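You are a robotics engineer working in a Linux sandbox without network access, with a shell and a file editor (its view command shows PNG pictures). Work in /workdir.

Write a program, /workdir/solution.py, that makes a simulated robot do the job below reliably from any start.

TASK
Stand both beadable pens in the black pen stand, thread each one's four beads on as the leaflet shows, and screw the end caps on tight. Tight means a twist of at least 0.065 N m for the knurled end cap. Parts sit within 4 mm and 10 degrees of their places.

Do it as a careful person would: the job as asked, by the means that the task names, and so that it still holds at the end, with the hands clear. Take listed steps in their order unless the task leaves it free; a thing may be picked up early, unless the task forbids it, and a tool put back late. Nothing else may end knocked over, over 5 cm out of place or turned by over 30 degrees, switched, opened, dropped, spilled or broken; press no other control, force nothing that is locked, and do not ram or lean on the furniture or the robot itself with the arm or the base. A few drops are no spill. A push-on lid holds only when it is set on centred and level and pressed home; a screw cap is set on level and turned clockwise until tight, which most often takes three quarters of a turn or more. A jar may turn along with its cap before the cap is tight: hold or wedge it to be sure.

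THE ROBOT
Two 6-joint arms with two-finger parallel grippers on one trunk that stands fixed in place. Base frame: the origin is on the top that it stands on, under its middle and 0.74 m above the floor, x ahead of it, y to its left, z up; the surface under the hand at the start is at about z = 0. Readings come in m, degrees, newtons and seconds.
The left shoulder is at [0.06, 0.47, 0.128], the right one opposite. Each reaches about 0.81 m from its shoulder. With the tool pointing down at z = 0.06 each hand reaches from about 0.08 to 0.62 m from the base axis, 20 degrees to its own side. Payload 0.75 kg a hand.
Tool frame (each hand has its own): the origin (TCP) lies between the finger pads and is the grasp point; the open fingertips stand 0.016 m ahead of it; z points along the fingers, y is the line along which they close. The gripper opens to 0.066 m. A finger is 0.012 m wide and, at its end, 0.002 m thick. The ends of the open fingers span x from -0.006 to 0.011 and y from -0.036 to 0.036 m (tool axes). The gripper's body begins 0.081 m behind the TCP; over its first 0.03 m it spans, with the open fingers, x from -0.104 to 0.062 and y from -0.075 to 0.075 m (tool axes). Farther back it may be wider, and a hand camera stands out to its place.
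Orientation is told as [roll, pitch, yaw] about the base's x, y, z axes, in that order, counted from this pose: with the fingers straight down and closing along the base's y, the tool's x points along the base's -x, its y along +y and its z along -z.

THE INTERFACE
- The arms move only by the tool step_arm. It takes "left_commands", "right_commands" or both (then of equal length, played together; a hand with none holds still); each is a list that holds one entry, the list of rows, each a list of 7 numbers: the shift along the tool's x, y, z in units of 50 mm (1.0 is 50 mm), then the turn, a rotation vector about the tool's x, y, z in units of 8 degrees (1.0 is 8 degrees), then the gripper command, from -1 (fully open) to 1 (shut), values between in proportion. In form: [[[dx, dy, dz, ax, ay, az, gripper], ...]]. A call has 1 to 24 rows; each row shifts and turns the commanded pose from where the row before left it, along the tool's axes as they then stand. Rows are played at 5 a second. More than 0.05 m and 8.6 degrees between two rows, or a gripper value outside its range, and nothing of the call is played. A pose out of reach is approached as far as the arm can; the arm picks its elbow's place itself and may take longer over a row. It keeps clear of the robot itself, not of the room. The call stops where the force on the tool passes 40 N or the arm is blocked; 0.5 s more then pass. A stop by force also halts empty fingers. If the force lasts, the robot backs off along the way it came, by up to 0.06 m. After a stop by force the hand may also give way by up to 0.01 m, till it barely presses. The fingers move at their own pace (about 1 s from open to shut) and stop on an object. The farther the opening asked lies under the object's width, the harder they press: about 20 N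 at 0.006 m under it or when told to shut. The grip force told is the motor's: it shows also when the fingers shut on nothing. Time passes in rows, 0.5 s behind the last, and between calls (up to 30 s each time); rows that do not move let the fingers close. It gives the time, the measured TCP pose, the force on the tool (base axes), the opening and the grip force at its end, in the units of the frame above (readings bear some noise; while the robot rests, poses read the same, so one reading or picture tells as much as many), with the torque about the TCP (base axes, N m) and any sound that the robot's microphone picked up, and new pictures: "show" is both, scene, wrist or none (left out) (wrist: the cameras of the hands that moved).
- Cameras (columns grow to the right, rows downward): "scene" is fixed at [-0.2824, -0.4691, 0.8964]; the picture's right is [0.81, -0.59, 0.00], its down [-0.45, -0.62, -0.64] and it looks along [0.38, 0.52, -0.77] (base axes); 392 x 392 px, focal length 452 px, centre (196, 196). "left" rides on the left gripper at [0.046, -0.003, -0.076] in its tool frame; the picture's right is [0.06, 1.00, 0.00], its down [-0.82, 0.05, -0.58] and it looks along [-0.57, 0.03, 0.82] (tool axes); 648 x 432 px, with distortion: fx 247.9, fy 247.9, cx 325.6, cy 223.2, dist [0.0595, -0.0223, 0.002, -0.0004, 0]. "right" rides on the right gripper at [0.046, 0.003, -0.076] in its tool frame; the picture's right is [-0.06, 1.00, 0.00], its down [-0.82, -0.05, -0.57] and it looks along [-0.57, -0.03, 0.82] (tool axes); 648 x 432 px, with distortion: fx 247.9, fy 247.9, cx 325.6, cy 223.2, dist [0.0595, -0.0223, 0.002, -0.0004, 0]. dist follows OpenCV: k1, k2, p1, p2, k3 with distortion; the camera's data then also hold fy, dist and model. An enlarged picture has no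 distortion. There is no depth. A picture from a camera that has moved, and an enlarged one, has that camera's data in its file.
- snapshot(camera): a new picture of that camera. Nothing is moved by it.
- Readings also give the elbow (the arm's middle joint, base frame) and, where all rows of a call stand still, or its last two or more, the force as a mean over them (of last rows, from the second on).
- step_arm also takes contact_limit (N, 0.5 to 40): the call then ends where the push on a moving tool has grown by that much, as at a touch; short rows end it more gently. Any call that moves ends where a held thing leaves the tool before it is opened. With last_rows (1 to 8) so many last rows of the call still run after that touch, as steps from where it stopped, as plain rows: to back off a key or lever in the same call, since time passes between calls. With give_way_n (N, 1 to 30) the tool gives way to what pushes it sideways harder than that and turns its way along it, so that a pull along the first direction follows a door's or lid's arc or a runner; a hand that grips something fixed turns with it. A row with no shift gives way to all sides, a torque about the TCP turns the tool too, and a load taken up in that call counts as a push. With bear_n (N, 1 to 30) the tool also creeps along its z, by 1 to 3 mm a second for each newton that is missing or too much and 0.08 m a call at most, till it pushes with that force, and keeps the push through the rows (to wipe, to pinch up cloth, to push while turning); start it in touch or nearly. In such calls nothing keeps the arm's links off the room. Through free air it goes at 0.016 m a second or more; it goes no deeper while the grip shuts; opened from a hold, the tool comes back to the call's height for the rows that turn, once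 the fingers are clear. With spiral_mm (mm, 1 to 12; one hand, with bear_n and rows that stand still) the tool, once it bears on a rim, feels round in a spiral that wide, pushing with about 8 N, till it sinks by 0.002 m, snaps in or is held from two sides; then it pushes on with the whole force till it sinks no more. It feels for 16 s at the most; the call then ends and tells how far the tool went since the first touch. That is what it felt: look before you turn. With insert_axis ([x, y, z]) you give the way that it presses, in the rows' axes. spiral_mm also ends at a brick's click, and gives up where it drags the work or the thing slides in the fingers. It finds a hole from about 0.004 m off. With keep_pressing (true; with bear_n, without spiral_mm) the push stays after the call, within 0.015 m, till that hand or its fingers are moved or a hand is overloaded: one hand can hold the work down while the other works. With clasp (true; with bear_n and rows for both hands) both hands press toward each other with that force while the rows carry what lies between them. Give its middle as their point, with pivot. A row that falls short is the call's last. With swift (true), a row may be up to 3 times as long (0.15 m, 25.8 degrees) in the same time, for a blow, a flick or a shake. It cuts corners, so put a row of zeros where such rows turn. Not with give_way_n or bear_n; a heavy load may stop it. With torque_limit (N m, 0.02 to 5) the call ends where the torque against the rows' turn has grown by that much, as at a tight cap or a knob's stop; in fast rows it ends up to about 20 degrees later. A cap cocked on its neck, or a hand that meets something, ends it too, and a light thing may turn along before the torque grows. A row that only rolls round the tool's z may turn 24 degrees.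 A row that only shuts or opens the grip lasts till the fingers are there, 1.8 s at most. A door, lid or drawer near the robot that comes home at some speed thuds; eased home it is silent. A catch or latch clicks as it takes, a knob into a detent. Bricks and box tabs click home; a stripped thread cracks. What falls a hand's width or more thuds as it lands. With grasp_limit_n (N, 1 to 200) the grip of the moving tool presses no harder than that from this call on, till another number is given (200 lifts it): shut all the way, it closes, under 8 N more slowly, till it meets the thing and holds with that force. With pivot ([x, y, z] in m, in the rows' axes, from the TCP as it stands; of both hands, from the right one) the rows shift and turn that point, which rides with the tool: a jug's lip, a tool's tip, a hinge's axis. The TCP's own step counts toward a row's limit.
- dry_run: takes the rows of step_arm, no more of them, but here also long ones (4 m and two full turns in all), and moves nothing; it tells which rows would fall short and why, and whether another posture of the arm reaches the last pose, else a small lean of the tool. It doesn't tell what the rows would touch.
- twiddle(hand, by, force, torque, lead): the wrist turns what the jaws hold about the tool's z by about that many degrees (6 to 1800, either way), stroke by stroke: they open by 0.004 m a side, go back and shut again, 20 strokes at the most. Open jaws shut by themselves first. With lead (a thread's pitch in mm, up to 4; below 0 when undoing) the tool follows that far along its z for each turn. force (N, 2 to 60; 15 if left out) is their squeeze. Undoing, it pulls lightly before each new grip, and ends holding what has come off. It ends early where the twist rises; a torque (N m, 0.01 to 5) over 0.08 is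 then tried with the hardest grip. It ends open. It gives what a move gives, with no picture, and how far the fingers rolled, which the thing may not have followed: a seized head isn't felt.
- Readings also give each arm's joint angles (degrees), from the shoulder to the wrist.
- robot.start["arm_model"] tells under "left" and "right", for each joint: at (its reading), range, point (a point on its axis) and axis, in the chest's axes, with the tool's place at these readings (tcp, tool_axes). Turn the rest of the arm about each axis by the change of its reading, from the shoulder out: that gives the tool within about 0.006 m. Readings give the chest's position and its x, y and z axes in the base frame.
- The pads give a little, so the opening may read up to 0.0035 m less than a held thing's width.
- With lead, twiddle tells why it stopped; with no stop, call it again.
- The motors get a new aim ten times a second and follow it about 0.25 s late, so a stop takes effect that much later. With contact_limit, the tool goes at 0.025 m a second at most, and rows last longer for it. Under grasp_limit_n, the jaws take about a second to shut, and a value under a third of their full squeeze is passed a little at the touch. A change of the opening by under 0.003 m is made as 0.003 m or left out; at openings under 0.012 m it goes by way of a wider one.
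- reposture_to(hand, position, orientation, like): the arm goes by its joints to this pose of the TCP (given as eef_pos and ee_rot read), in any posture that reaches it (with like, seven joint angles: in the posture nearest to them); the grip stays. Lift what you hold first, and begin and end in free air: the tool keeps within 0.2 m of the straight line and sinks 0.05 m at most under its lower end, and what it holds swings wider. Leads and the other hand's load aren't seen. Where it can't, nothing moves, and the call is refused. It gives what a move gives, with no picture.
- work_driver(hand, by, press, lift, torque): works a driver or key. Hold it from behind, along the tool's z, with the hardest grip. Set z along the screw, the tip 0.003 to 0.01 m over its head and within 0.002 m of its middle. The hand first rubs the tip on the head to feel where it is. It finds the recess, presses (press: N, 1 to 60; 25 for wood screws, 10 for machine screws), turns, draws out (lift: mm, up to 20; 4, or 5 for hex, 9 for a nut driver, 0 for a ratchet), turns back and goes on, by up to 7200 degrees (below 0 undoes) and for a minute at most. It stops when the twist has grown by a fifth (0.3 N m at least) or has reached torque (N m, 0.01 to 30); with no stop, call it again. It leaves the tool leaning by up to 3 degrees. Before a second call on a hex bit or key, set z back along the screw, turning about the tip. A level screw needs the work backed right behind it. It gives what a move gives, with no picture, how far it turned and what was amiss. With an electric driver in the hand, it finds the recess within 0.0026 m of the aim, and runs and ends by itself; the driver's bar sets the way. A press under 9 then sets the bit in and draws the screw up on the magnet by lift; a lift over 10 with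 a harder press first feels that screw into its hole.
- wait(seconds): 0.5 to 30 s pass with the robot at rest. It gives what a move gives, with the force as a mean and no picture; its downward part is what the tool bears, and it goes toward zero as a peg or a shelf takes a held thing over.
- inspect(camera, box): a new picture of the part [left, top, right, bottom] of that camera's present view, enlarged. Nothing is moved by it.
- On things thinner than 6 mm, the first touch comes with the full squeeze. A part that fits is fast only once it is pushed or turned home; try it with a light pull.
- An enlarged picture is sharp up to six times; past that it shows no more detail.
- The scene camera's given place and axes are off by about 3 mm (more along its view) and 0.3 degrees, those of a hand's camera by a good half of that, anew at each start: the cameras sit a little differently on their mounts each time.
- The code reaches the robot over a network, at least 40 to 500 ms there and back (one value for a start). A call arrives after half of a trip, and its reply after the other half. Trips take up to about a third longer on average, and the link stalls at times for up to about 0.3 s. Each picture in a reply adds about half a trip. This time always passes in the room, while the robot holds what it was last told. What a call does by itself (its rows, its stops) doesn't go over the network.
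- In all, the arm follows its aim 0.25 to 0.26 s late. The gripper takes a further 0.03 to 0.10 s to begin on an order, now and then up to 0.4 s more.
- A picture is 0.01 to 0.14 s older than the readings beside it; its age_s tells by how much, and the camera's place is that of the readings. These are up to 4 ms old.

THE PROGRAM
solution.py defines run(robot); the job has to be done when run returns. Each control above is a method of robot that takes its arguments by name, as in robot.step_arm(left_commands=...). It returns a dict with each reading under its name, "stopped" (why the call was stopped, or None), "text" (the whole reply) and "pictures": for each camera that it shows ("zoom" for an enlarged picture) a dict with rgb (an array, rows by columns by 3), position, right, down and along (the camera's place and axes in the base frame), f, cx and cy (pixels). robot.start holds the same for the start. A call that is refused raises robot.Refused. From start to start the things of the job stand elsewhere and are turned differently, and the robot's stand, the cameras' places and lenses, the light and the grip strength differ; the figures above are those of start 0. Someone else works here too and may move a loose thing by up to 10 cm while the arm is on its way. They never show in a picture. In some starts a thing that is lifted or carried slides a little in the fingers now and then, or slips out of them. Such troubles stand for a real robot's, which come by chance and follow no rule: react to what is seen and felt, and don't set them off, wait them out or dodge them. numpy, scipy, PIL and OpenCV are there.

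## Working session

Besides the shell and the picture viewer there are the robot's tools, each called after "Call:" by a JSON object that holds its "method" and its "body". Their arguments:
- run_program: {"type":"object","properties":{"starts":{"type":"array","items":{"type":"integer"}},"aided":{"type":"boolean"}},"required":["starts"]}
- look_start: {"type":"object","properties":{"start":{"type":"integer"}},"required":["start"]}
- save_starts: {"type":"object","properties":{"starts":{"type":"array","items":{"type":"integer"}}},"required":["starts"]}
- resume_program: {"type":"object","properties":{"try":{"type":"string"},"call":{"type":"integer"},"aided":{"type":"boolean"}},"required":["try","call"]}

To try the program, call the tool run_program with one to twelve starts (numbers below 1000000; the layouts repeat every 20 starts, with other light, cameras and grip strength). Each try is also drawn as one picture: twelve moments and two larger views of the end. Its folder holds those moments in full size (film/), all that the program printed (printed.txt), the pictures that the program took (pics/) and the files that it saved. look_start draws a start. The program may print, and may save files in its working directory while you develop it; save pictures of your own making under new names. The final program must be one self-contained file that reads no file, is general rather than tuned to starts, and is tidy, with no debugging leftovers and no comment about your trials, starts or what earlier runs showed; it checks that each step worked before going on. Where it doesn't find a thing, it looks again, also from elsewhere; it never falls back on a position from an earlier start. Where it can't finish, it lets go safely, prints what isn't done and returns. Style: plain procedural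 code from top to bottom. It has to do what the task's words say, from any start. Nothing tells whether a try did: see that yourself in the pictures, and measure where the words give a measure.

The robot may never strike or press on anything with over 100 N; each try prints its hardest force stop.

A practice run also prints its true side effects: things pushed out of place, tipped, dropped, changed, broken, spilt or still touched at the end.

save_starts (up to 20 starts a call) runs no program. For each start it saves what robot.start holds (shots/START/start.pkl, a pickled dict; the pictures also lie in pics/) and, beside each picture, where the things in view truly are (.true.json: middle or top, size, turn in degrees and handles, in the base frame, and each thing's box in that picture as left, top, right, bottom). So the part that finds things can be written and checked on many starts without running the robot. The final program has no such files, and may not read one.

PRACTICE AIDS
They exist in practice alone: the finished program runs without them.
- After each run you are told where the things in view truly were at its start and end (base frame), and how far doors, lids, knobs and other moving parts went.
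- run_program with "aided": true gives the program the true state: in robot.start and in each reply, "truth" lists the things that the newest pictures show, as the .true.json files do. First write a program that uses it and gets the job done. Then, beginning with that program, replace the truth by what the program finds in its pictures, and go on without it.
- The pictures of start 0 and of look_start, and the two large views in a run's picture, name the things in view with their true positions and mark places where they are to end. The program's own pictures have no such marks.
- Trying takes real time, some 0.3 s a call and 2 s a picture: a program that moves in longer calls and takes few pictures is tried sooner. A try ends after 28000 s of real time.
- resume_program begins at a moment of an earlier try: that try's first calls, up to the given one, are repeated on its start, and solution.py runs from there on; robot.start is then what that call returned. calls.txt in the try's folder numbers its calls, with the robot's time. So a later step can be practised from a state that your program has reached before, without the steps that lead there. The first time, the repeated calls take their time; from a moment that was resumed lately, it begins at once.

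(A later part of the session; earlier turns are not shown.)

```bash
cd /workdir/dev; cat src/50_find.py
```

```text
# Finding things. Colours are given as their shares of red, green and blue.

COLOURS = [("red", 0.65, 0.17), ("green", 0.24, 0.5), ("blue", 0.18, 0.27), ("purple", 0.36, 0.2), ("yellow", 0.51, 0.38),
           ("white", 0.34, 0.34), ("white", 0.42, 0.34), ("pink", 0.46, 0.245), ("teal", 0.17, 0.43)]
METALS = {("spacer", "yellow"): "gold", ("spacer", "white"): "silver", ("cap", "yellow"): "cap", ("cap", "white"): "cap"}
FORMS = {"red": "round", "green": "round", "blue": "round", "purple": "round", "yellow": "faceted", "white": "faceted",
         "gold": "spacer", "silver": "spacer", "cap": "cap"}
LEAST_MATCH = {"round": 52, "faceted": 75, "spacer": 52, "cap": 56}
HALF_HEIGHT = {"round": 8 * MM, "faceted": 7 * MM, "spacer": 4 * MM, "cap": 7 * MM}
BARREL, BARREL_TOP, ROD_TIP, PEN_POINT = 18 * MM, 33 * MM, 96 * MM, -40 * MM


def colour_shares(arm, rgb):
    balanced = (rgb + 1.0) / np.median(arm["greys"], 0)
    return balanced / balanced.sum(-1, keepdims=True)


def colour_index(arm, rgb):
    return norm(colour_shares(arm, rgb)[..., None, :] - np.array([[r, g, 1 - r - g] for _, r, g in COLOURS])).argmin(-1)


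def colour_within(view, corners):
    """The name of the most vivid colour that shows on a convex solid; glare and holes are paler."""
    patch = patch_of(view, corners.mean(0))
    inside = np.zeros(patch["seen"].shape, np.uint8)
    blot(patch, inside, corners, 0)
    rgb = patch["rgb"][(inside > 0) & patch["seen"]]
    if len(rgb) < 20:
        return None
    paleness = colour_shares(view["arm"], rgb + 9).min(1)
    return COLOURS[colour_index(view["arm"], rgb[paleness <= np.percentile(paleness, 15)].mean(0))][0]


def on_near_end(view, pose, form, radii):
    """The pixels of circles on the end of a part that faces the camera."""
    height = np.sign((view["camera"][0] - pose[0]) @ pose[1][:, 2]) * HALF_HEIGHT[form] / MM
    return project(view, spread(pose, np.array([ring(radius, height, 16) for radius in radii])))


def name_of(view, form, pose):
    """The name of the part of this form that shows at a pose; None if no such part has that colour."""
    colour = colour_within(view, spread(pose, 0.9 * SHAPES[form][0]["corners"]))
    name = METALS.get((form, colour), colour)
    return name if FORMS.get(name) == form else None


def stack_height(pen):
    return BARREL_TOP + sum(2 * HALF_HEIGHT[part["form"]] for part in pen["stack"])


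def shape_of(thing):
    if thing["form"] != "pen":
        return SHAPES[thing["form"]]
    shape, height = SHAPES["pen"][:2], BARREL_TOP
    for part in thing["stack"]:
        body = lathe([(0.96 * r, h) for r, h in FACETED], (5.2,)) if part["form"] == "faceted" else SHAPES[part["form"]][0]
        shape = shape + [lifted(body, height + HALF_HEIGHT[part["form"]])]
        height += 2 * HALF_HEIGHT[part["form"]]
    if height < ROD_TIP:
        shape = shape + [lathe([(2, height / MM), (2, 95), (1, 96)])]
    return shape + ([] if thing["sunk"] else PEN_FOOT)


def lowest(thing, R):
    """How far the thing, so turned, reaches below its origin."""
    return -min((part["corners"] @ R[2]).min() for part in shape_of(thing))


def settled(world, view, part, pose):
    """The pose moved along the line of sight to where the part rests on what is under it."""
    eye = view["camera"][0]
    point = pose[0]
    for _ in range(2):
        height = floor_under(world, point) + lowest(part, pose[1])
        point = eye + (pose[0] - eye) * (height - eye[2]) / (pose[0][2] - eye[2])
    return point, pose[1]


def roundness(image, seen):
    """How much a picture of the table, in cells of 1 mm, looks like the outline of a part round each cell."""
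    ways, steps = edge_ways(image, 16) * seen, np.arange(-10, 11)
    offsets, support = steps + 1j * steps[:, None], []
    for quarter in range(4):
        radial = np.exp(2j * np.angle(offsets))
        arcs = radial * (np.abs(np.abs(offsets) - 7.5) < 2.5) * np.maximum((radial * 1j ** quarter).real, 0) ** 2
        arcs /= np.abs(arcs).sum()
        support.append(cv2.filter2D(ways.real, -1, arcs.real) + cv2.filter2D(ways.imag, -1, arcs.imag))
    return cv2.GaussianBlur(np.sort(support, 0)[:2].mean(0) * seen, (0, 0), 1)


def past_boxes(view, boxes):
    """The view with these boxes marked as hiding."""
    hidden = view["hidden"].copy()
    for middle, R, half, rounding in boxes:
        corners = spread((middle, R), np.vstack([rectangle(2000, 2000, z) for z in (-1000, 1000)]) * half)
        if ((corners - view["camera"][0]) @ view["camera"][1][:, 2]).max() > 0.05:
            blot(view, hidden, corners, 0.8 * rounding)
    return {**view, "hidden": hidden}


def spots_in(world, view, centre):
    """The places round a centre, on the table or on top of the stand and the blocks, where a part may lie."""
    image, spots = cv2.GaussianBlur(view["rgb"].astype(np.float32), (0, 0), 0.7), []
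    view = past_boxes(view, fixtures(world) + [box for pen in world["pens"] for box in boxes_of(pen)])
    for level, covered in ((0.011, past_boxes(view, floors(world)[3:])), (0.056, view)):
        grid = table_grid(centre, (0.44, 0.44), MM, level)
        pixels = project(view, grid)
        scores = roundness(sample(image, pixels), in_sight(covered, pixels))
        peaks = (scores == cv2.dilate(scores, np.ones((15, 15)))) & (scores > 0.12)
        spots += [(score, spot) for score, spot in zip(scores[peaks], grid[peaks]) if abs(floor_under(world, spot) - level) < 0.02]
    return [spot for _, spot in sorted(spots, key=lambda spot: -spot[0])]


def forms_left(world):
    """The forms of the parts that are not on a pen yet."""
    placed = [part["name"] for pen in world["pens"] for part in pen["stack"] if part["name"] != "cap"]
    return sorted({form for name, form in FORMS.items() if name not in placed})


def weigh(view, point, forms):
    """For each form that has its colour at a point: how well it matches with each axis, and the poses of those.
    Parts mostly lie on an end, and never nearly so; caps lie on an end or on their side."""
    patch, weighed = patch_of(view, point), {}
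    for form in forms if patch["seen"].mean() > 0.6 else []:
        scores, poses = match_shape(patch, form, AXES)
        usual = (AXES[:, 2] > 0.999) | (AXES[:, 2] < 0.01) & (form == "cap")
        scores += np.where(usual, 8, -25 * ((AXES[:, 2] > np.cos(rad(20))) | (form == "cap"))) - LEAST_MATCH[form]
        if name_of(view, form, poses[scores.argmax()]):
            weighed[form] = scores, poses
    return weighed


def survey(robot, world, centre, lean):
    """Looks at the table round a centre, from the side that lean points to, and notes the parts that are new.
    Gives the view of the whole, or None."""
    arm = employ(robot, world, nearer_arm(world, centre))
    if not go_and_face(robot, world, arm, centre, 0.32, lambda way, q: 4 * norm(way - unit(Z + lean))):
        return None
    whole = look(robot, arm, centre, 0.16)
    for spot in spots_in(world, whole, centre)[:12]:
        if all(norm(part["pose"][0] - spot) > 13 * MM for part in world["parts"]):
            view = look(robot, arm, spot, 0.02)
            weighed = weigh(view, spot, forms_left(world))
            found = [(scores.max(), form, poses[scores.argmax()]) for form, (scores, poses) in weighed.items()]
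            score, form, pose = max(found, key=lambda option: option[0], default=(-99, None, None))
            note("spot", spot, form and name_of(view, form, pose), score)
            if score > -8:
                part = {"name": name_of(view, form, pose), "form": form, "sure": False, "failures": [], "places": []}
                world["parts"].append({**part, "pose": settled(world, view, part, pose)})
    return whole


def examine(robot, world, part):
    """Looks at a part from near by, from as many sides as it takes to be sure of its name and its axis."""
    arm = employ(robot, world, nearer_arm(world, part["pose"][0]))
    totals, ways, misses = {}, [], 0

    def dislike(way, q):
        return 4 * (1 - abs(way @ part["pose"][1][:, 2])) + sum(3 * max(1 - norm(way - other) / 0.6, 0) for other in ways)

    while len(ways) < 5 and misses < 2 and go_and_face(robot, world, arm, part["pose"][0], 0.16, dislike):
        view = look(robot, arm, part["pose"][0], 0.02)
        ways.append(unit(view["camera"][0] - part["pose"][0]))
        weighed = weigh(view, part["pose"][0], [part["form"]] if part["places"] else forms_left(world))
        note("examine", part["name"], part["pose"], {n: s.max() for n, (s, p) in weighed.items()})
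        if all(scores.max() < 0 for scores, _ in weighed.values()):
            misses += 1
            continue
        totals = {form: totals.get(form, 0) + scores for form, (scores, _) in weighed.items()}
        form = max(totals, key=lambda form: totals[form].max())
        best = totals[form].argmax()
        point, R = fit([view], SHAPES[form], weighed[form][1][best], [2 * MM] * 3 + [0.03] * 3, 0.8 * MM)[0]
        name = name_of(view, form, (point, R))
        if not name:
            continue
        part.update(name=name, form=form, pose=(point, R if best else turn_between(R[:, 2], Z) @ R))
        facing = ways[-1] @ R[:, 2]
        rivals = [totals[other] for other in totals if other != form] + [totals[form][np.abs(AXES @ AXES[best]) < np.cos(rad(30))]]
        plain = form in ("round", "faceted") or (len(ways) > 1 and abs(facing) > 0.45)
        if plain and totals[form][best] - max(rival.max() for rival in rivals) > 10:
            middle, round_it = np.median(sample(view["rgb"], on_near_end(view, (point, R), form, (1.2, 4.6))), (1, 2))
            if form == "cap" and (middle < 0.55 * round_it) == (facing > 0):
                part["pose"] = point, part["pose"][1] @ DOWN
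            part["sure"] = True
            note("examined", part["name"], part["pose"], middle / round_it)
            return
    forget(world, part)


def forget(world, part):
    world["parts"] = [other for other in world["parts"] if other is not part]


def search_points(world, near):
    """Places to survey, and from which side: first round a point, then all over the table, then from other sides."""
    grid = [np.array([x, y, 0]) for x in (0.05, 0.2, 0.35) for y in np.arange(-0.45, 0.46, 0.18)]
    grid += [np.array([0.5, y, 0]) for y in (-0.45, -0.3, 0.3, 0.45)]
    points = [near * [1, 1, 0]] + sorted(grid, key=lambda point: norm(point - near))
    leans = [-0.35 * X, 0.35 * Y, -0.35 * Y, 0.3 * X]
    return ([(point, leans[k % 3]) for k, point in enumerate(points[:7])] + [(point, leans[k % 3 + 1]) for k, point in enumerate(points)] +
            [(point, leans[(k + 1) % 3]) for k, point in enumerate(points[7:])])


def locate(robot, world, name, near):
    """The loose part of that name that is nearest to a point, after as much looking as it takes; or None."""
    for place in [None, *search_points(world, near)]:
        if place:
            survey(robot, world, *place)
        alike = [part for part in world["parts"] if (part["form"] == "round") == (FORMS[name] == "round")]
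        alike = [part for part in alike if part["name"] == name or part["form"] != "round"]
        for part in sorted(alike, key=lambda part: (part["name"] != name, norm(part["pose"][0] - near))):
            if not part["sure"]:
                examine(robot, world, part)
            if part["sure"] and part["name"] == name:
                return part
    return None


def sight_part(view, part, pose, held=False):
    """The part's exact pose near an expected one; None if it isn't there. In the fingers less of it shows and it may
    have turned, but it stays between them. A cap's mirroring side tells little about its axis."""
    axis, is_cap = pose[1][:, 2], part["form"] == "cap"
    axes = AXES[AXES[:, 2] > np.cos(rad(25 if held else 1))] @ turn_between(Z, axis).T
    scores, poses = match_shape(patch_of(view, pose[0]), part["form"], axes, view["tool"][1][:, 1] * held)
    guess = poses[(scores - (0.8 if is_cap else 0.1) * angle_between(axes, axis)).argmax()]
    found, share, _ = fit([view], shape_of(part), guess, [2 * MM] * 3 + [rad(3.5 if held and not is_cap else 1)] * 3, 0.8 * MM)
    note("sight", part["name"], pose, found, scores.max(), share, name_of(view, part["form"], found))
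    there = scores.max() > (0.35 if held else 0.7) * LEAST_MATCH[part["form"]]
    return found if there and name_of(view, part["form"], found) == part["name"] else None


def pen_points(pose, low=0.0, high=ROD_TIP):
    return spread(pose, np.outer([low, high], Z))


def sight_pen(views, pen, pose, lean):
    """The pen's exact pose near an expected one that may lean wrong by so many degrees, with the share of its edges
    that was found."""
    leans = [turn(rad([a, b, 0])) for a in range(-12, 13, 3) for b in range(-12, 13, 3) if np.hypot(a, b) <= lean]
    guesses = [holding(Z * BARREL, spread(pose, Z * BARREL), pose[1] @ R) for R in leans]
    found = seek(views, shape_of(pen), guesses, (7, 7, 2) if pen["sunk"] else (5, 5, 5), [1.5 * MM] * 3 + [rad(1.5 + lean / 6)] * 3)
    note("pen", pen["name"], len(views), shape_of(pen), *found, pose)
    return found


def sight_stand(world, views, guess):
    """Sets the stand's pose if it shows near a guess; tells whether it does."""
    guesses = [compose(guess, level_pose(0, 0, 0, rad(yaw))) for yaw in np.arange(-4.5, 5, 1.5)]
    pose, share = seek(views, STAND, guesses, (7, 7, 0), [2 * MM, 2 * MM, MM, 0.003, 0.003, 0.02])
    note("stand", 0, share, pose)
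    if share > 0.45:
        world["stand"] = level_pose(*pose[0][:2], 0, turn_of(pose[1])[2])
        for pen in world["pens"]:
            if pen["seated"]:
                pen["pose"] = seat_of(world, pen)
    return share > 0.45


def find_stand(world, views, centre, extent):
    guess, score = find_rectangle(views, (0.056, 0.14), 0.048, centre, extent, rad(np.arange(-60, 61, 3)))
    return score > 0.4 and sight_stand(world, views, guess)


def seat_of(world, pen):
    return compose(world["stand"], (np.array([0, pen["hole"], 0.048]), np.eye(3)))


def refind_stand(robot, world, arm):
    """Looks for the stand anew, from three sides."""
    centre, views = world["stand"][0] if world["stand"] else workplace(world), []
    for lean in (-0.3 * X, 0.3 * Y, -0.3 * Y):
        if go_and_face(robot, world, arm, centre + Z * 0.15, 0.22, lambda way, q: 4 * norm(way - unit(Z + lean))):
            views.append(past_load(look(robot, arm)))
    return bool(views) and find_stand(world, views, centre, (0.3, 0.3))


def holes(world):
    """The poses of a pen that stands in one of the holes."""
    blocks = [compose(board, level_pose(0.058, 0, 0.05, 0)) for board in world["boards"].values()]
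    return blocks + [seat_of(world, pen) for pen in world["pens"]]


def pen_views(robot, world, arm, middle, radius, count):
    """Slanting views of all that is within a radius of a point, each from another side."""
    views = []

    def dislike(way, q):
        return 4 * way[2] + sum(3 * max(1 - norm(way - unit(view["camera"][0] - middle)) / 0.9, 0) for view in views)

    while len(views) < count and go_and_face(robot, world, arm, middle, 0.12 + radius, dislike):
        views.append(past_load(look(robot, arm, middle, radius)))
    return views


def colour_mask(view, name):
    """1 where the view shows patches of that colour."""
    index = colour_index(view["arm"], cv2.GaussianBlur(view["rgb"].astype(np.float32), (0, 0), 1))
    mask = np.array([colour == name for colour, _, _ in COLOURS])[index] & (view["hidden"] == 0)
    return cv2.morphologyEx(mask.astype(np.uint8), cv2.MORPH_OPEN, np.ones((3, 3)))


def pen_guesses(world, views, pen, point):
    """The poses that a pen near a point may have, going by where the views show its colour: in a hole, or either way
    along that streak. Each comes with whether it is in a hole."""
    cells = (np.mgrid[-22:23, -22:23, :35].reshape(3, -1).T * 3 * MM + point * [1, 1, 0]).reshape(45, -1, 3)
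    masks = [cv2.dilate(colour_mask(view, pen["name"]), np.ones((5, 5))) for view in views]
    votes = sum(sample(mask, project(view, cells)) for view, mask in zip(views, masks))
    counts = [np.sum(votes >= least) for least in (3, 2)]
    if not views or counts[1] < 40:
        return []
    cells = cells[votes >= (3 if counts[0] >= 40 else 2)]
    cells = cells[norm(cells - np.median(cells, 0)) < 0.05]
    middle = cells.mean(0)
    axis = np.linalg.svd(cells - middle, full_matrices=False)[2][0]
    guesses = [(hole, True) for hole in holes(world) if norm(spread(hole, Z * BARREL) - middle) < 0.02]
    for way in [axis, -axis] + [Z] * bool(middle[2] > 0.05):
        top = np.percentile((cells - middle) @ way, 99)
        guesses.append(((middle + way * (top - BARREL_TOP), turn_between(Z, way)), False))
    return guesses


def examine_pen(robot, world, arm, pen, point):
    """Looks for the pen round a point, from three sides, and sets its pose; tells whether it is there."""
    hole = min(holes(world), key=lambda hole: norm((hole[0] - point)[:2]))
    pen["pose"] = hole if norm((hole[0] - point)[:2]) < 0.035 else level_pose(*point[:2], floor_under(world, point), 0)
    views = pen_views(robot, world, employ(robot, world, arm), spread(pen["pose"], Z * 0.035), 0.1, 3)
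    pen.update(pose=None, seated=False, sure=False)
    for guess, sunk in pen_guesses(world, views, pen, point):
        pen["sunk"] = sunk
        pose, share = sight_pen(views, pen, guess, 0 if sunk else 12)
        if share > 0.55 and not sunk:
            pose, share = max((fit(views, shape_of(pen), compose(pose, level_pose(0, 0, 0, roll)), [MM] * 3 + [0.05] * 3, 1.2 * MM)[:2]
                               for roll in rad(np.arange(0, 90, 10))), key=lambda option: option[1])
        note("found pen", pen["name"], guess, pose, share, sunk)
        if share > 0.55:
            pen.update(pose=pose, sure=True, seated=sunk and norm(pose[0] - seat_of(world, pen)[0]) < 0.01)
            body = stacked(boxes_of(pen))
            world["parts"] = [part for part in world["parts"] if gaps(np.r_[part["pose"][0], 0][None], body).min() > 0]
            break
    return pen["sure"]


def pen_spots(world, view, pen):
    """The places on the table where a view shows patches that have the pen's colour and about its size."""
    mask = colour_mask(past_boxes(view, fixtures(world)), pen["name"])
    _, _, sizes, middles = cv2.connectedComponentsWithStats(cv2.morphologyEx(mask, cv2.MORPH_CLOSE, np.ones((11, 11))))
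    eye, R = view["camera"]
    rays = np.c_[(middles[1:] - view["centre"]) / view["f"], np.ones(len(middles) - 1)] @ R.T
    spots = eye + rays * (0.02 - eye[2]) / np.minimum(rays[:, 2:], -0.1)
    areas = sizes[1:, 4] * (norm(spots - eye) / view["f"] / MM) ** 2
    return [spots[k] for k in np.argsort(-areas) if 90 < areas[k] < 1600][:2]


def locate_pen(robot, world, pen, near):
    """The pen, after as much looking as it takes; or None."""
    if pen["sure"] or (pen["pose"] is not None and examine_pen(robot, world, nearer_arm(world, near), pen, pen["pose"][0])):
        return pen
    for place in search_points(world, near):
        view = survey(robot, world, *place)
        for spot in pen_spots(world, view, pen) if view else []:
            if examine_pen(robot, world, nearer_arm(world, spot), pen, spot):
                return pen
    return None
```

```bash
cd /workdir/dev; cat src/60_handle.py src/70_mount.py
```

```text
# Taking things and setting them down. The fingers always close level and, where they can, across the thing's axis.
# A held thing's lean is the tool's pitch at which its axis would stand upright.

HOLDS = {"round": (3, 0, 10), "faceted": (3, 0, 11), "spacer": (3, 0, 14), "cap": (3, 0, 11), "pen": (3, 0, 8)}
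SQUEEZE = 15
PITCHES = np.arange(-50, 41, 10)
YAWS = np.arange(0, 360, 15)


def middle_of(thing, pose):
    return spread(pose, Z * BARREL * (thing["form"] == "pen"))


def right_way_up(thing, in_hand):
    """Beads go on either way up, so their axis is taken to point toward the wrist."""
    flip = thing["form"] not in ("cap", "pen") and in_hand[1][:, 2] @ [-0.2, 0, 1] > 0
    return in_hand[0], in_hand[1] @ DOWN if flip else in_hand[1]


def lean_and_skew(in_hand):
    axis = in_hand[1][:, 2]
    return deg(np.arctan2(axis[0], -axis[2])), deg(np.arcsin(min(abs(axis[1]), 1)))


def tilt_cost(thing, tilt):
    """How much work is left with a thing that is set down at this tilt."""
    if thing["form"] == "pen":
        return abs(tilt - 90) / 5
    return min(tilt if thing["form"] == "cap" else min(tilt, 180 - tilt), 60 + abs(tilt - 90)) / 20


def approach(thing, pose):
    """The poses by which the tool comes to a thing; to a standing pen it comes from above its rod."""
    back = shifted(pose, pose[1][:, 2] * -0.035)
    stands = thing["form"] == "pen" and thing["pose"] is not None and thing["pose"][1][2, 2] > 0.9
    return [shifted(back, Z * 0.065)] * bool(stands) + [back, shifted(pose, pose[1][:, 2] * -0.012), pose]


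def setbacks(thing, arm, R):
    """How often this arm, turned about like this, has failed with the thing."""
    return sum(name == arm["name"] and norm(turn_of(R @ other.T)) < rad(22) for name, other in thing["failures"])


def fitting_in(arm, thing, pose, boxes):
    """How awkward it is to have the open fingers round a thing, with the pose and the opening that it takes."""
    best = np.inf, pose, None
    for extra, opening in ((0, 0.032), (0.6, 0.025)):
        for higher in (0, 1.5, 3.5):
            at = shifted(pose, Z * higher * MM)
            if extra + higher / 4 < best[0]:
                awkward = trouble(arm, [shifted(at, Z * 0.04), *approach(thing, at)], hand_balls(opening), boxes)
                best = min(best, (extra + higher / 4 + awkward, at, opening), key=lambda option: option[0])
    return best


def choose_grasp(world, thing, pen):
    """The easiest way to take a thing and get on with it: the arm, the tool's pose and the opening; or None."""
    form, axis, options = thing["form"], thing["pose"][1][:, 2], []
    for arm in world["arms"]:
        for yaw in YAWS + deg(np.arctan2(axis[1], axis[0])):
            for pitch in PITCHES:
                pose = holding(np.multiply(HOLDS[form], MM), middle_of(thing, thing["pose"]), tool_turn(yaw, pitch))
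                in_hand = right_way_up(thing, compose(inverse(pose), thing["pose"]))
                lean, skew = lean_and_skew(in_hand)
                if form == "pen" and (skew > 18 or 12 < lean < 38 or abs(lean) > 120):
                    continue
                left = np.cos(rad(skew)) * np.cos(rad(lean - np.clip(lean, -45, 40)))
                detour = 4 + (0 if form == "pen" else tilt_cost(thing, deg(np.arccos(left))))
                cost = strain(arm, joints_for(arm, pose)) + (pitch / 45) ** 2 + min(skew, 30) / 20 + 0.2 * arm["parked"]
                cost += setbacks(thing, arm, pose[1]) + 4 * (18 < skew < 72 and form != "round")
                options.append((cost + (0 if can_mount(thing, in_hand) else detour), cost, detour, arm, pose, in_hand))
    best, boxes, onward = (np.inf, None), obstacles(world, thing), {}
    for least, cost, detour, arm, pose, in_hand in sorted(options, key=lambda option: option[0]):
        if least >= best[0]:
            break
        key = arm["name"], *np.round(in_hand[1][:, 0 if form == "pen" else 2:].ravel() * 20)
        if key not in onward:
            onward[key] = choose_mounting(world, arm, thing, in_hand, pen)[0]
        cost += min(onward[key], detour)
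        if cost < best[0]:
            awkward, pose, opening = fitting_in(arm, thing, pose, boxes)
            best = min(best, (cost + awkward, (arm, pose, opening)), key=lambda option: option[0])
    note("grasp", thing["name"], best[0], best[1] and (best[1][0]["name"], *best[1][1:]))
    return best[1]


def sight_thing(robot, arm, thing, pose):
    """The exact pose of a pen or part near an expected one, from where the hand is; None if it isn't there."""
    held = thing is arm["load"]
    if thing["form"] != "pen":
        return sight_part(look(robot, arm, pose[0], 0.02), thing, pose, held)
    view = look(robot, arm, pen_points(pose, PEN_POINT, 0.05 if held else ROD_TIP), 0.016)
    found, share = sight_pen([view], thing, pose, 12 if held else 0)
    return found if share > 0.5 else None


def holds(arm):
    return arm["load"] is not None and 3 * MM < arm["width"] < 22 * MM


def sight_load(robot, arm):
    """Sets how the load lies in the fingers; tells whether it was seen there. One picture tells little about depth."""
    load, tool = arm["load"], tool_pose(arm)
    found = sight_thing(robot, arm, load, compose(tool, load["in_hand"])) if holds(arm) else None
    if found:
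        point, R = compose(inverse(tool), found)
        ray = unit(middle_of(load, (point, R)) - arm["camera"][0])
        load["in_hand"] = right_way_up(load, (point - 0.5 * ray * ((point - load["in_hand"][0]) @ ray), R))
        note("load", load["name"], load["in_hand"], arm["width"])
    return found is not None


def pick(robot, world, thing, arm, pose, opening):
    """Takes a thing with the tool at a pose, and lifts it; tells whether it did."""
    employ(robot, world, arm)
    set_opening(robot, arm, opening)
    found = not travel(robot, world, arm, approach(thing, pose)[0]) and sight_thing(robot, arm, thing, thing["pose"])
    if not found:
        return False
    shift = middle_of(thing, found) - middle_of(thing, thing["pose"])
    shift[2] = np.clip(shift[2], -0.5 * MM, 3 * MM)
    *_, near, pose = approach(thing, shifted(pose, shift))
    thing["pose"], hold = found, np.multiply(HOLDS[thing["form"]], MM)
    stopped = move_through(robot, arm, approach(thing, pose)[1:-1])
    if not stopped:
        trim(robot, arm, hold, spread(near, hold), 2 * MM, 3 * MM)
        error = trim(robot, arm, hold, spread(pose, hold), 1.2 * MM, 1.2 * MM)
        stopped = norm(error) > 3.5 * MM
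    if not stopped:
        set_opening(robot, arm, 0.0, grasp_limit_n=SQUEEZE)
    note("closed", thing["name"], stopped, arm["width"], compose(inverse(tool_pose(arm)), found))
    if stopped or not 4 * MM < arm["width"] < 21 * MM:
        withdraw(robot, arm, thing, opening)
        return False
    point, R = compose(inverse(tool_pose(arm)), found)
    if lean_and_skew((point, R))[1] < 30 and thing["form"] != "round":
        R = turn_between(R[:, 2], unit(R[:, 2] * [1, 0, 1])) @ R
    point = point - Y * middle_of(thing, (point, R))[1]
    thing.update(in_hand=right_way_up(thing, (point, R)), pose=None, sunk=False)
    arm["load"] = thing
    slide(robot, arm, shifted(tool_pose(arm), Z * (0.06 if thing["form"] == "pen" else 0.04)))
    sight_load(robot, arm)
    return True


def move_through(robot, arm, poses):
    for pose in poses:
        stopped = slide(robot, arm, pose)
        if stopped:
            return stopped
    return None


def withdraw(robot, arm, thing, opening):
    """Opens the fingers and draws them back the way they came."""
    arm["load"] = None
    set_opening(robot, arm, opening)
    move_through(robot, arm, approach(thing, tool_pose(arm))[-3::-1])


def free_spots(world, arm, pen):
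    """Level, free places by the boards that this arm and the one by the pen both reach, with how poor each is, best first."""
    spots = table_grid(workplace(world), (0.32, 0.68), 0.02, 0).reshape(-1, 3)
    spots[:, 2] = floor_under(world, spots)
    size = 70 if arm["load"]["form"] == "pen" else 18
    level = np.all([floor_under(world, spots + step) == spots[:, 2] for step in ring(size, 0, 12)], 0) & (spots[:, 2] < 0.02)
    room = gaps(np.c_[spots + Z * 0.01, 0 * spots[:, 0]], obstacles(world))[:, 1 + len(world["boards"]):].min(1) - size * MM
    costs = np.where(level & (room > 0.005), 1.5 * np.maximum(1 - room / 0.04, 0) + 0.4 * (spots[:, 2] == 0), np.inf)
    for hand in (arm, nearer_arm(world, seat_of(world, pen)[0])):
        costs += (np.maximum(np.abs(norm((spots - hand["base"][0])[:, :2]) - 0.36) - 0.08, 0) / 0.08) ** 2
    costs += 2 * norm(spots - tool_pose(arm)[0])
    chosen = []
    for k in np.argsort(costs):
        if len(chosen) < 8 and costs[k] < np.inf and all(norm(spots[k] - spot) > 0.05 for _, spot in chosen):
            chosen.append((costs[k], spots[k]))
    return chosen


def set_down(robot, world, arm, pen):
    """Puts the load on a free spot, turned so that it is easier to take next time; tells whether it did."""
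    thing, options = arm["load"], []
    in_hand, shoulder = thing["in_hand"], nearer_arm(world, seat_of(world, pen)[0])["base"][0]
    pitches = [*PITCHES, np.clip(lean_and_skew(in_hand)[0], -50, 40)]
    for poor, spot in free_spots(world, arm, pen):
        outward = unit((spot - shoulder) * [1, 1, 0])
        poor += sum(norm(spot - other) < 0.06 for other in thing["places"])
        for R in (tool_turn(yaw, pitch) for yaw in YAWS for pitch in pitches):
            turned = R @ in_hand[1]
            cost = poor + tilt_cost(thing, angle_between(turned[:, 2], Z)) + 2 * abs(turned[:, 2] @ outward) + 0.5 * (1 + R[2, 2])
            target = (spot + Z * (lowest(thing, turned) + 0.8 * MM)) - (middle_of(thing, (0, turned)) * [1, 1, 0])
            options.append((cost, holding(in_hand[0], target, R)))
    best, boxes = (np.inf, None), obstacles(world)
    for cost, pose in sorted(options, key=lambda option: option[0]):
        if cost < best[0] and cost + strain(arm, joints_for(arm, pose)) < best[0]:
            awkward, *way = fitting_in(arm, thing, pose, boxes)
            best = min(best, (cost + awkward, way), key=lambda option: option[0])
    note("set down", thing["name"], best)
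    if not best[1]:
        return False
    pose, opening = best[1]
    if travel(robot, world, arm, shifted(pose, Z * 0.03)) or not holds(arm):
        return False
    slide(robot, arm, shifted(pose, Z * 0.01))
    trim(robot, arm, in_hand[0], spread(pose, in_hand[0]), 3 * MM, 1.2 * MM)
    thing["pose"] = compose(tool_pose(arm), in_hand)
    thing["places"].append(thing["pose"][0])
    withdraw(robot, arm, thing, opening)
    return True


# Putting the pens into the stand, and the beads and caps onto the pens

ROD_VIEWS = np.array([[-30, -30, 33], [-30, 30, 33], [0, 0, 33]]) * MM


def can_mount(thing, in_hand):
    lean, skew = lean_and_skew(in_hand)
    return abs(lean) < 55 if thing["form"] == "pen" else -16 < lean < 51 and skew < 12


def over_rod(pen, point, R, offset):
    """The tool's pose that has a point of it at an offset from the rod's tip, counted in the tool's level axes."""
    return holding(point, spread(pen["pose"], Z * ROD_TIP) + offset @ [unit(np.cross(Z, R[:, 1])), R[:, 1], Z], R)


def release_height(part, pen):
    """How high on the pen the part's middle is when the fingers leave it."""
    if part["form"] == "cap":
        return ROD_TIP + MM
    return max(stack_height(pen) + HALF_HEIGHT[part["form"]] + 3 * MM, ROD_TIP - 0.014)


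def choose_mounting(world, arm, thing, in_hand, pen):
    """How awkward it is to put a thing, so held, in its place, and the tool's rotation for that."""
    if not can_mount(thing, in_hand):
        return np.inf, None
    lean = lean_and_skew(in_hand)[0]
    R = tool_turn(0, lean)
    R = turn_between(R @ in_hand[1][:, 2], Z) @ R
    boxes, balls, options = obstacles(world, pen), hand_balls(0.03), []
    if thing is pen:
        seat = seat_of(world, pen)
        for quarter in range(4):
            pose = compose((seat[0], seat[1] @ turn(Z * quarter * np.pi / 2)), inverse(in_hand))
            options.append([shifted(pose, Z * height) for height in (0.1, 0.05, 0)])
    else:
        for yaw in YAWS:
            offsets = [*ROD_VIEWS, Z * (release_height(thing, pen) - ROD_TIP)]
            options.append([over_rod(pen, in_hand[0], turn(Z * rad(yaw)) @ R, offset) for offset in offsets])
    best = np.inf, None
    for poses in options:
        q = joints_for(arm, poses[-1])
        cost = (lean / 45) ** 2 + 0.2 * (q[5] ** 2 + q[3] ** 2) + 5 * norm((poses[-1][0] - arm["base"][0])[:2]) ** 2 - 0.6
        cost = max(cost, 0) + 0.5 * setbacks(thing, arm, poses[0][1])
        if cost + strain(arm, q) < best[0]:
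            best = min(best, (cost + trouble(arm, poses, balls, boxes), poses[0][1]), key=lambda option: option[0])
    return best


def lower(robot, arm, point, R, targets):
    """Takes a point of the tool exactly over the first target, and then down through the others, for as long as
    nothing holds it up. Tells whether it got to the last."""
    if slide(robot, arm, holding(point, targets[0] + Z * 4 * MM, R)):
        return False
    for number, target in enumerate(targets):
        error = trim(robot, arm, point, target, 2.5 * MM if number else 0.7 * MM, 1.6 * MM)
        note("lower", error, None, arm["width"], arm["reply"][arm["name"] + "_force"])
        if norm(error) > 3.2 * MM or not holds(arm):
            return False
    return True


def rise(robot, arm, height):
    """Lifts the tool straight up to a height."""
    pose = tool_pose(arm)
    return slide(robot, arm, shifted(pose, Z * max(height - pose[0][2], 0)))


def insert_pen(robot, world, arm, pen, R):
    """Stands the held pen in its hole; tells whether it sits there."""
    point = spread(pen["in_hand"], Z * PEN_POINT)
    if travel(robot, world, arm, holding(point, seat_of(world, pen)[0] + Z * 0.025, R)) or not sight_load(robot, arm):
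        return False
    view = past_load(look(robot, arm, spread(world["stand"], STAND[0]["corners"]), 0.01))
    if not sight_stand(world, [view], world["stand"]):
        refind_stand(robot, world, arm)
        return False
    seat, point = seat_of(world, pen), spread(pen["in_hand"], Z * PEN_POINT)
    R = min((seat[1] @ turn(Z * k * np.pi / 2) @ pen["in_hand"][1].T for k in range(4)), key=lambda other: norm(turn_of(other @ R.T)))
    if lower(robot, arm, point, R, [seat[0] + Z * depth * MM for depth in (4, -7, -13, -19)]):
        slide(robot, arm, holding(point, seat[0] - Z * 0.033, R), 0.008)
    held = compose(tool_pose(arm), pen["in_hand"])
    if not holds(arm) or held[0][2] > seat[0][2] + 0.032:
        rise(robot, arm, tool_pose(arm)[0][2] + 0.02)
        return False
    pen["pose"] = held
    set_opening(robot, arm, 0.017)
    take_readings(arm, robot.wait(seconds=0.5))
    withdraw(robot, arm, pen, 0.032)
    return examine_pen(robot, world, arm, pen, seat[0]) and pen["seated"]


def on_pen(robot, world, arm, part, pen):
    """Whether the part shows on top of the pen's stack, from where the hand is or else from the side."""
    pose = spread(pen["pose"], Z * (stack_height(pen) + HALF_HEIGHT[part["form"]])), pen["pose"][1]
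    if sight_part(look(robot, arm, pose[0], 0.02), part, pose):
        return True
    return any(sight_part(view, part, pose) for view in pen_views(robot, world, arm, pose[0], 0.05, 3))


def thread_part(robot, world, arm, pen, R):
    """Takes the held bead or cap down over the pen's rod and lets it go; tells whether it did."""
    part, views = arm["load"], []
    for offset in ROD_VIEWS:
        goal = over_rod(pen, part["in_hand"][0], R, offset)
        if (slide(robot, arm, goal) if views else travel(robot, world, arm, goal)) or not holds(arm):
            return False
        views.append(past_load(look(robot, arm, pen_points(pen["pose"], stack_height(pen) - 0.015), 0.016)))
    pose, share = sight_pen(views, pen, pen["pose"], 0)
    if share < 0.33:
        refind_stand(robot, world, arm)
        return False
    pen["pose"] = pose
    if not sight_load(robot, arm) or angle_between(R @ part["in_hand"][1][:, 2], Z) > 7:
        return False
    half, last = HALF_HEIGHT[part["form"]], release_height(part, pen)
    mouth = spread(part["in_hand"], -Z * half)
    heights = [ROD_TIP + depth * MM for depth in (3.5, -3.5, -11) if ROD_TIP + depth * MM > last - half + 2 * MM] + [last - half]
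    threaded = lower(robot, arm, mouth, R, [spread(pose, Z * height) for height in heights])
    if threaded:
        set_opening(robot, arm, 0.03)
    rise(robot, arm, spread(pose, Z * ROD_TIP)[2] + 0.037)
    return threaded
```

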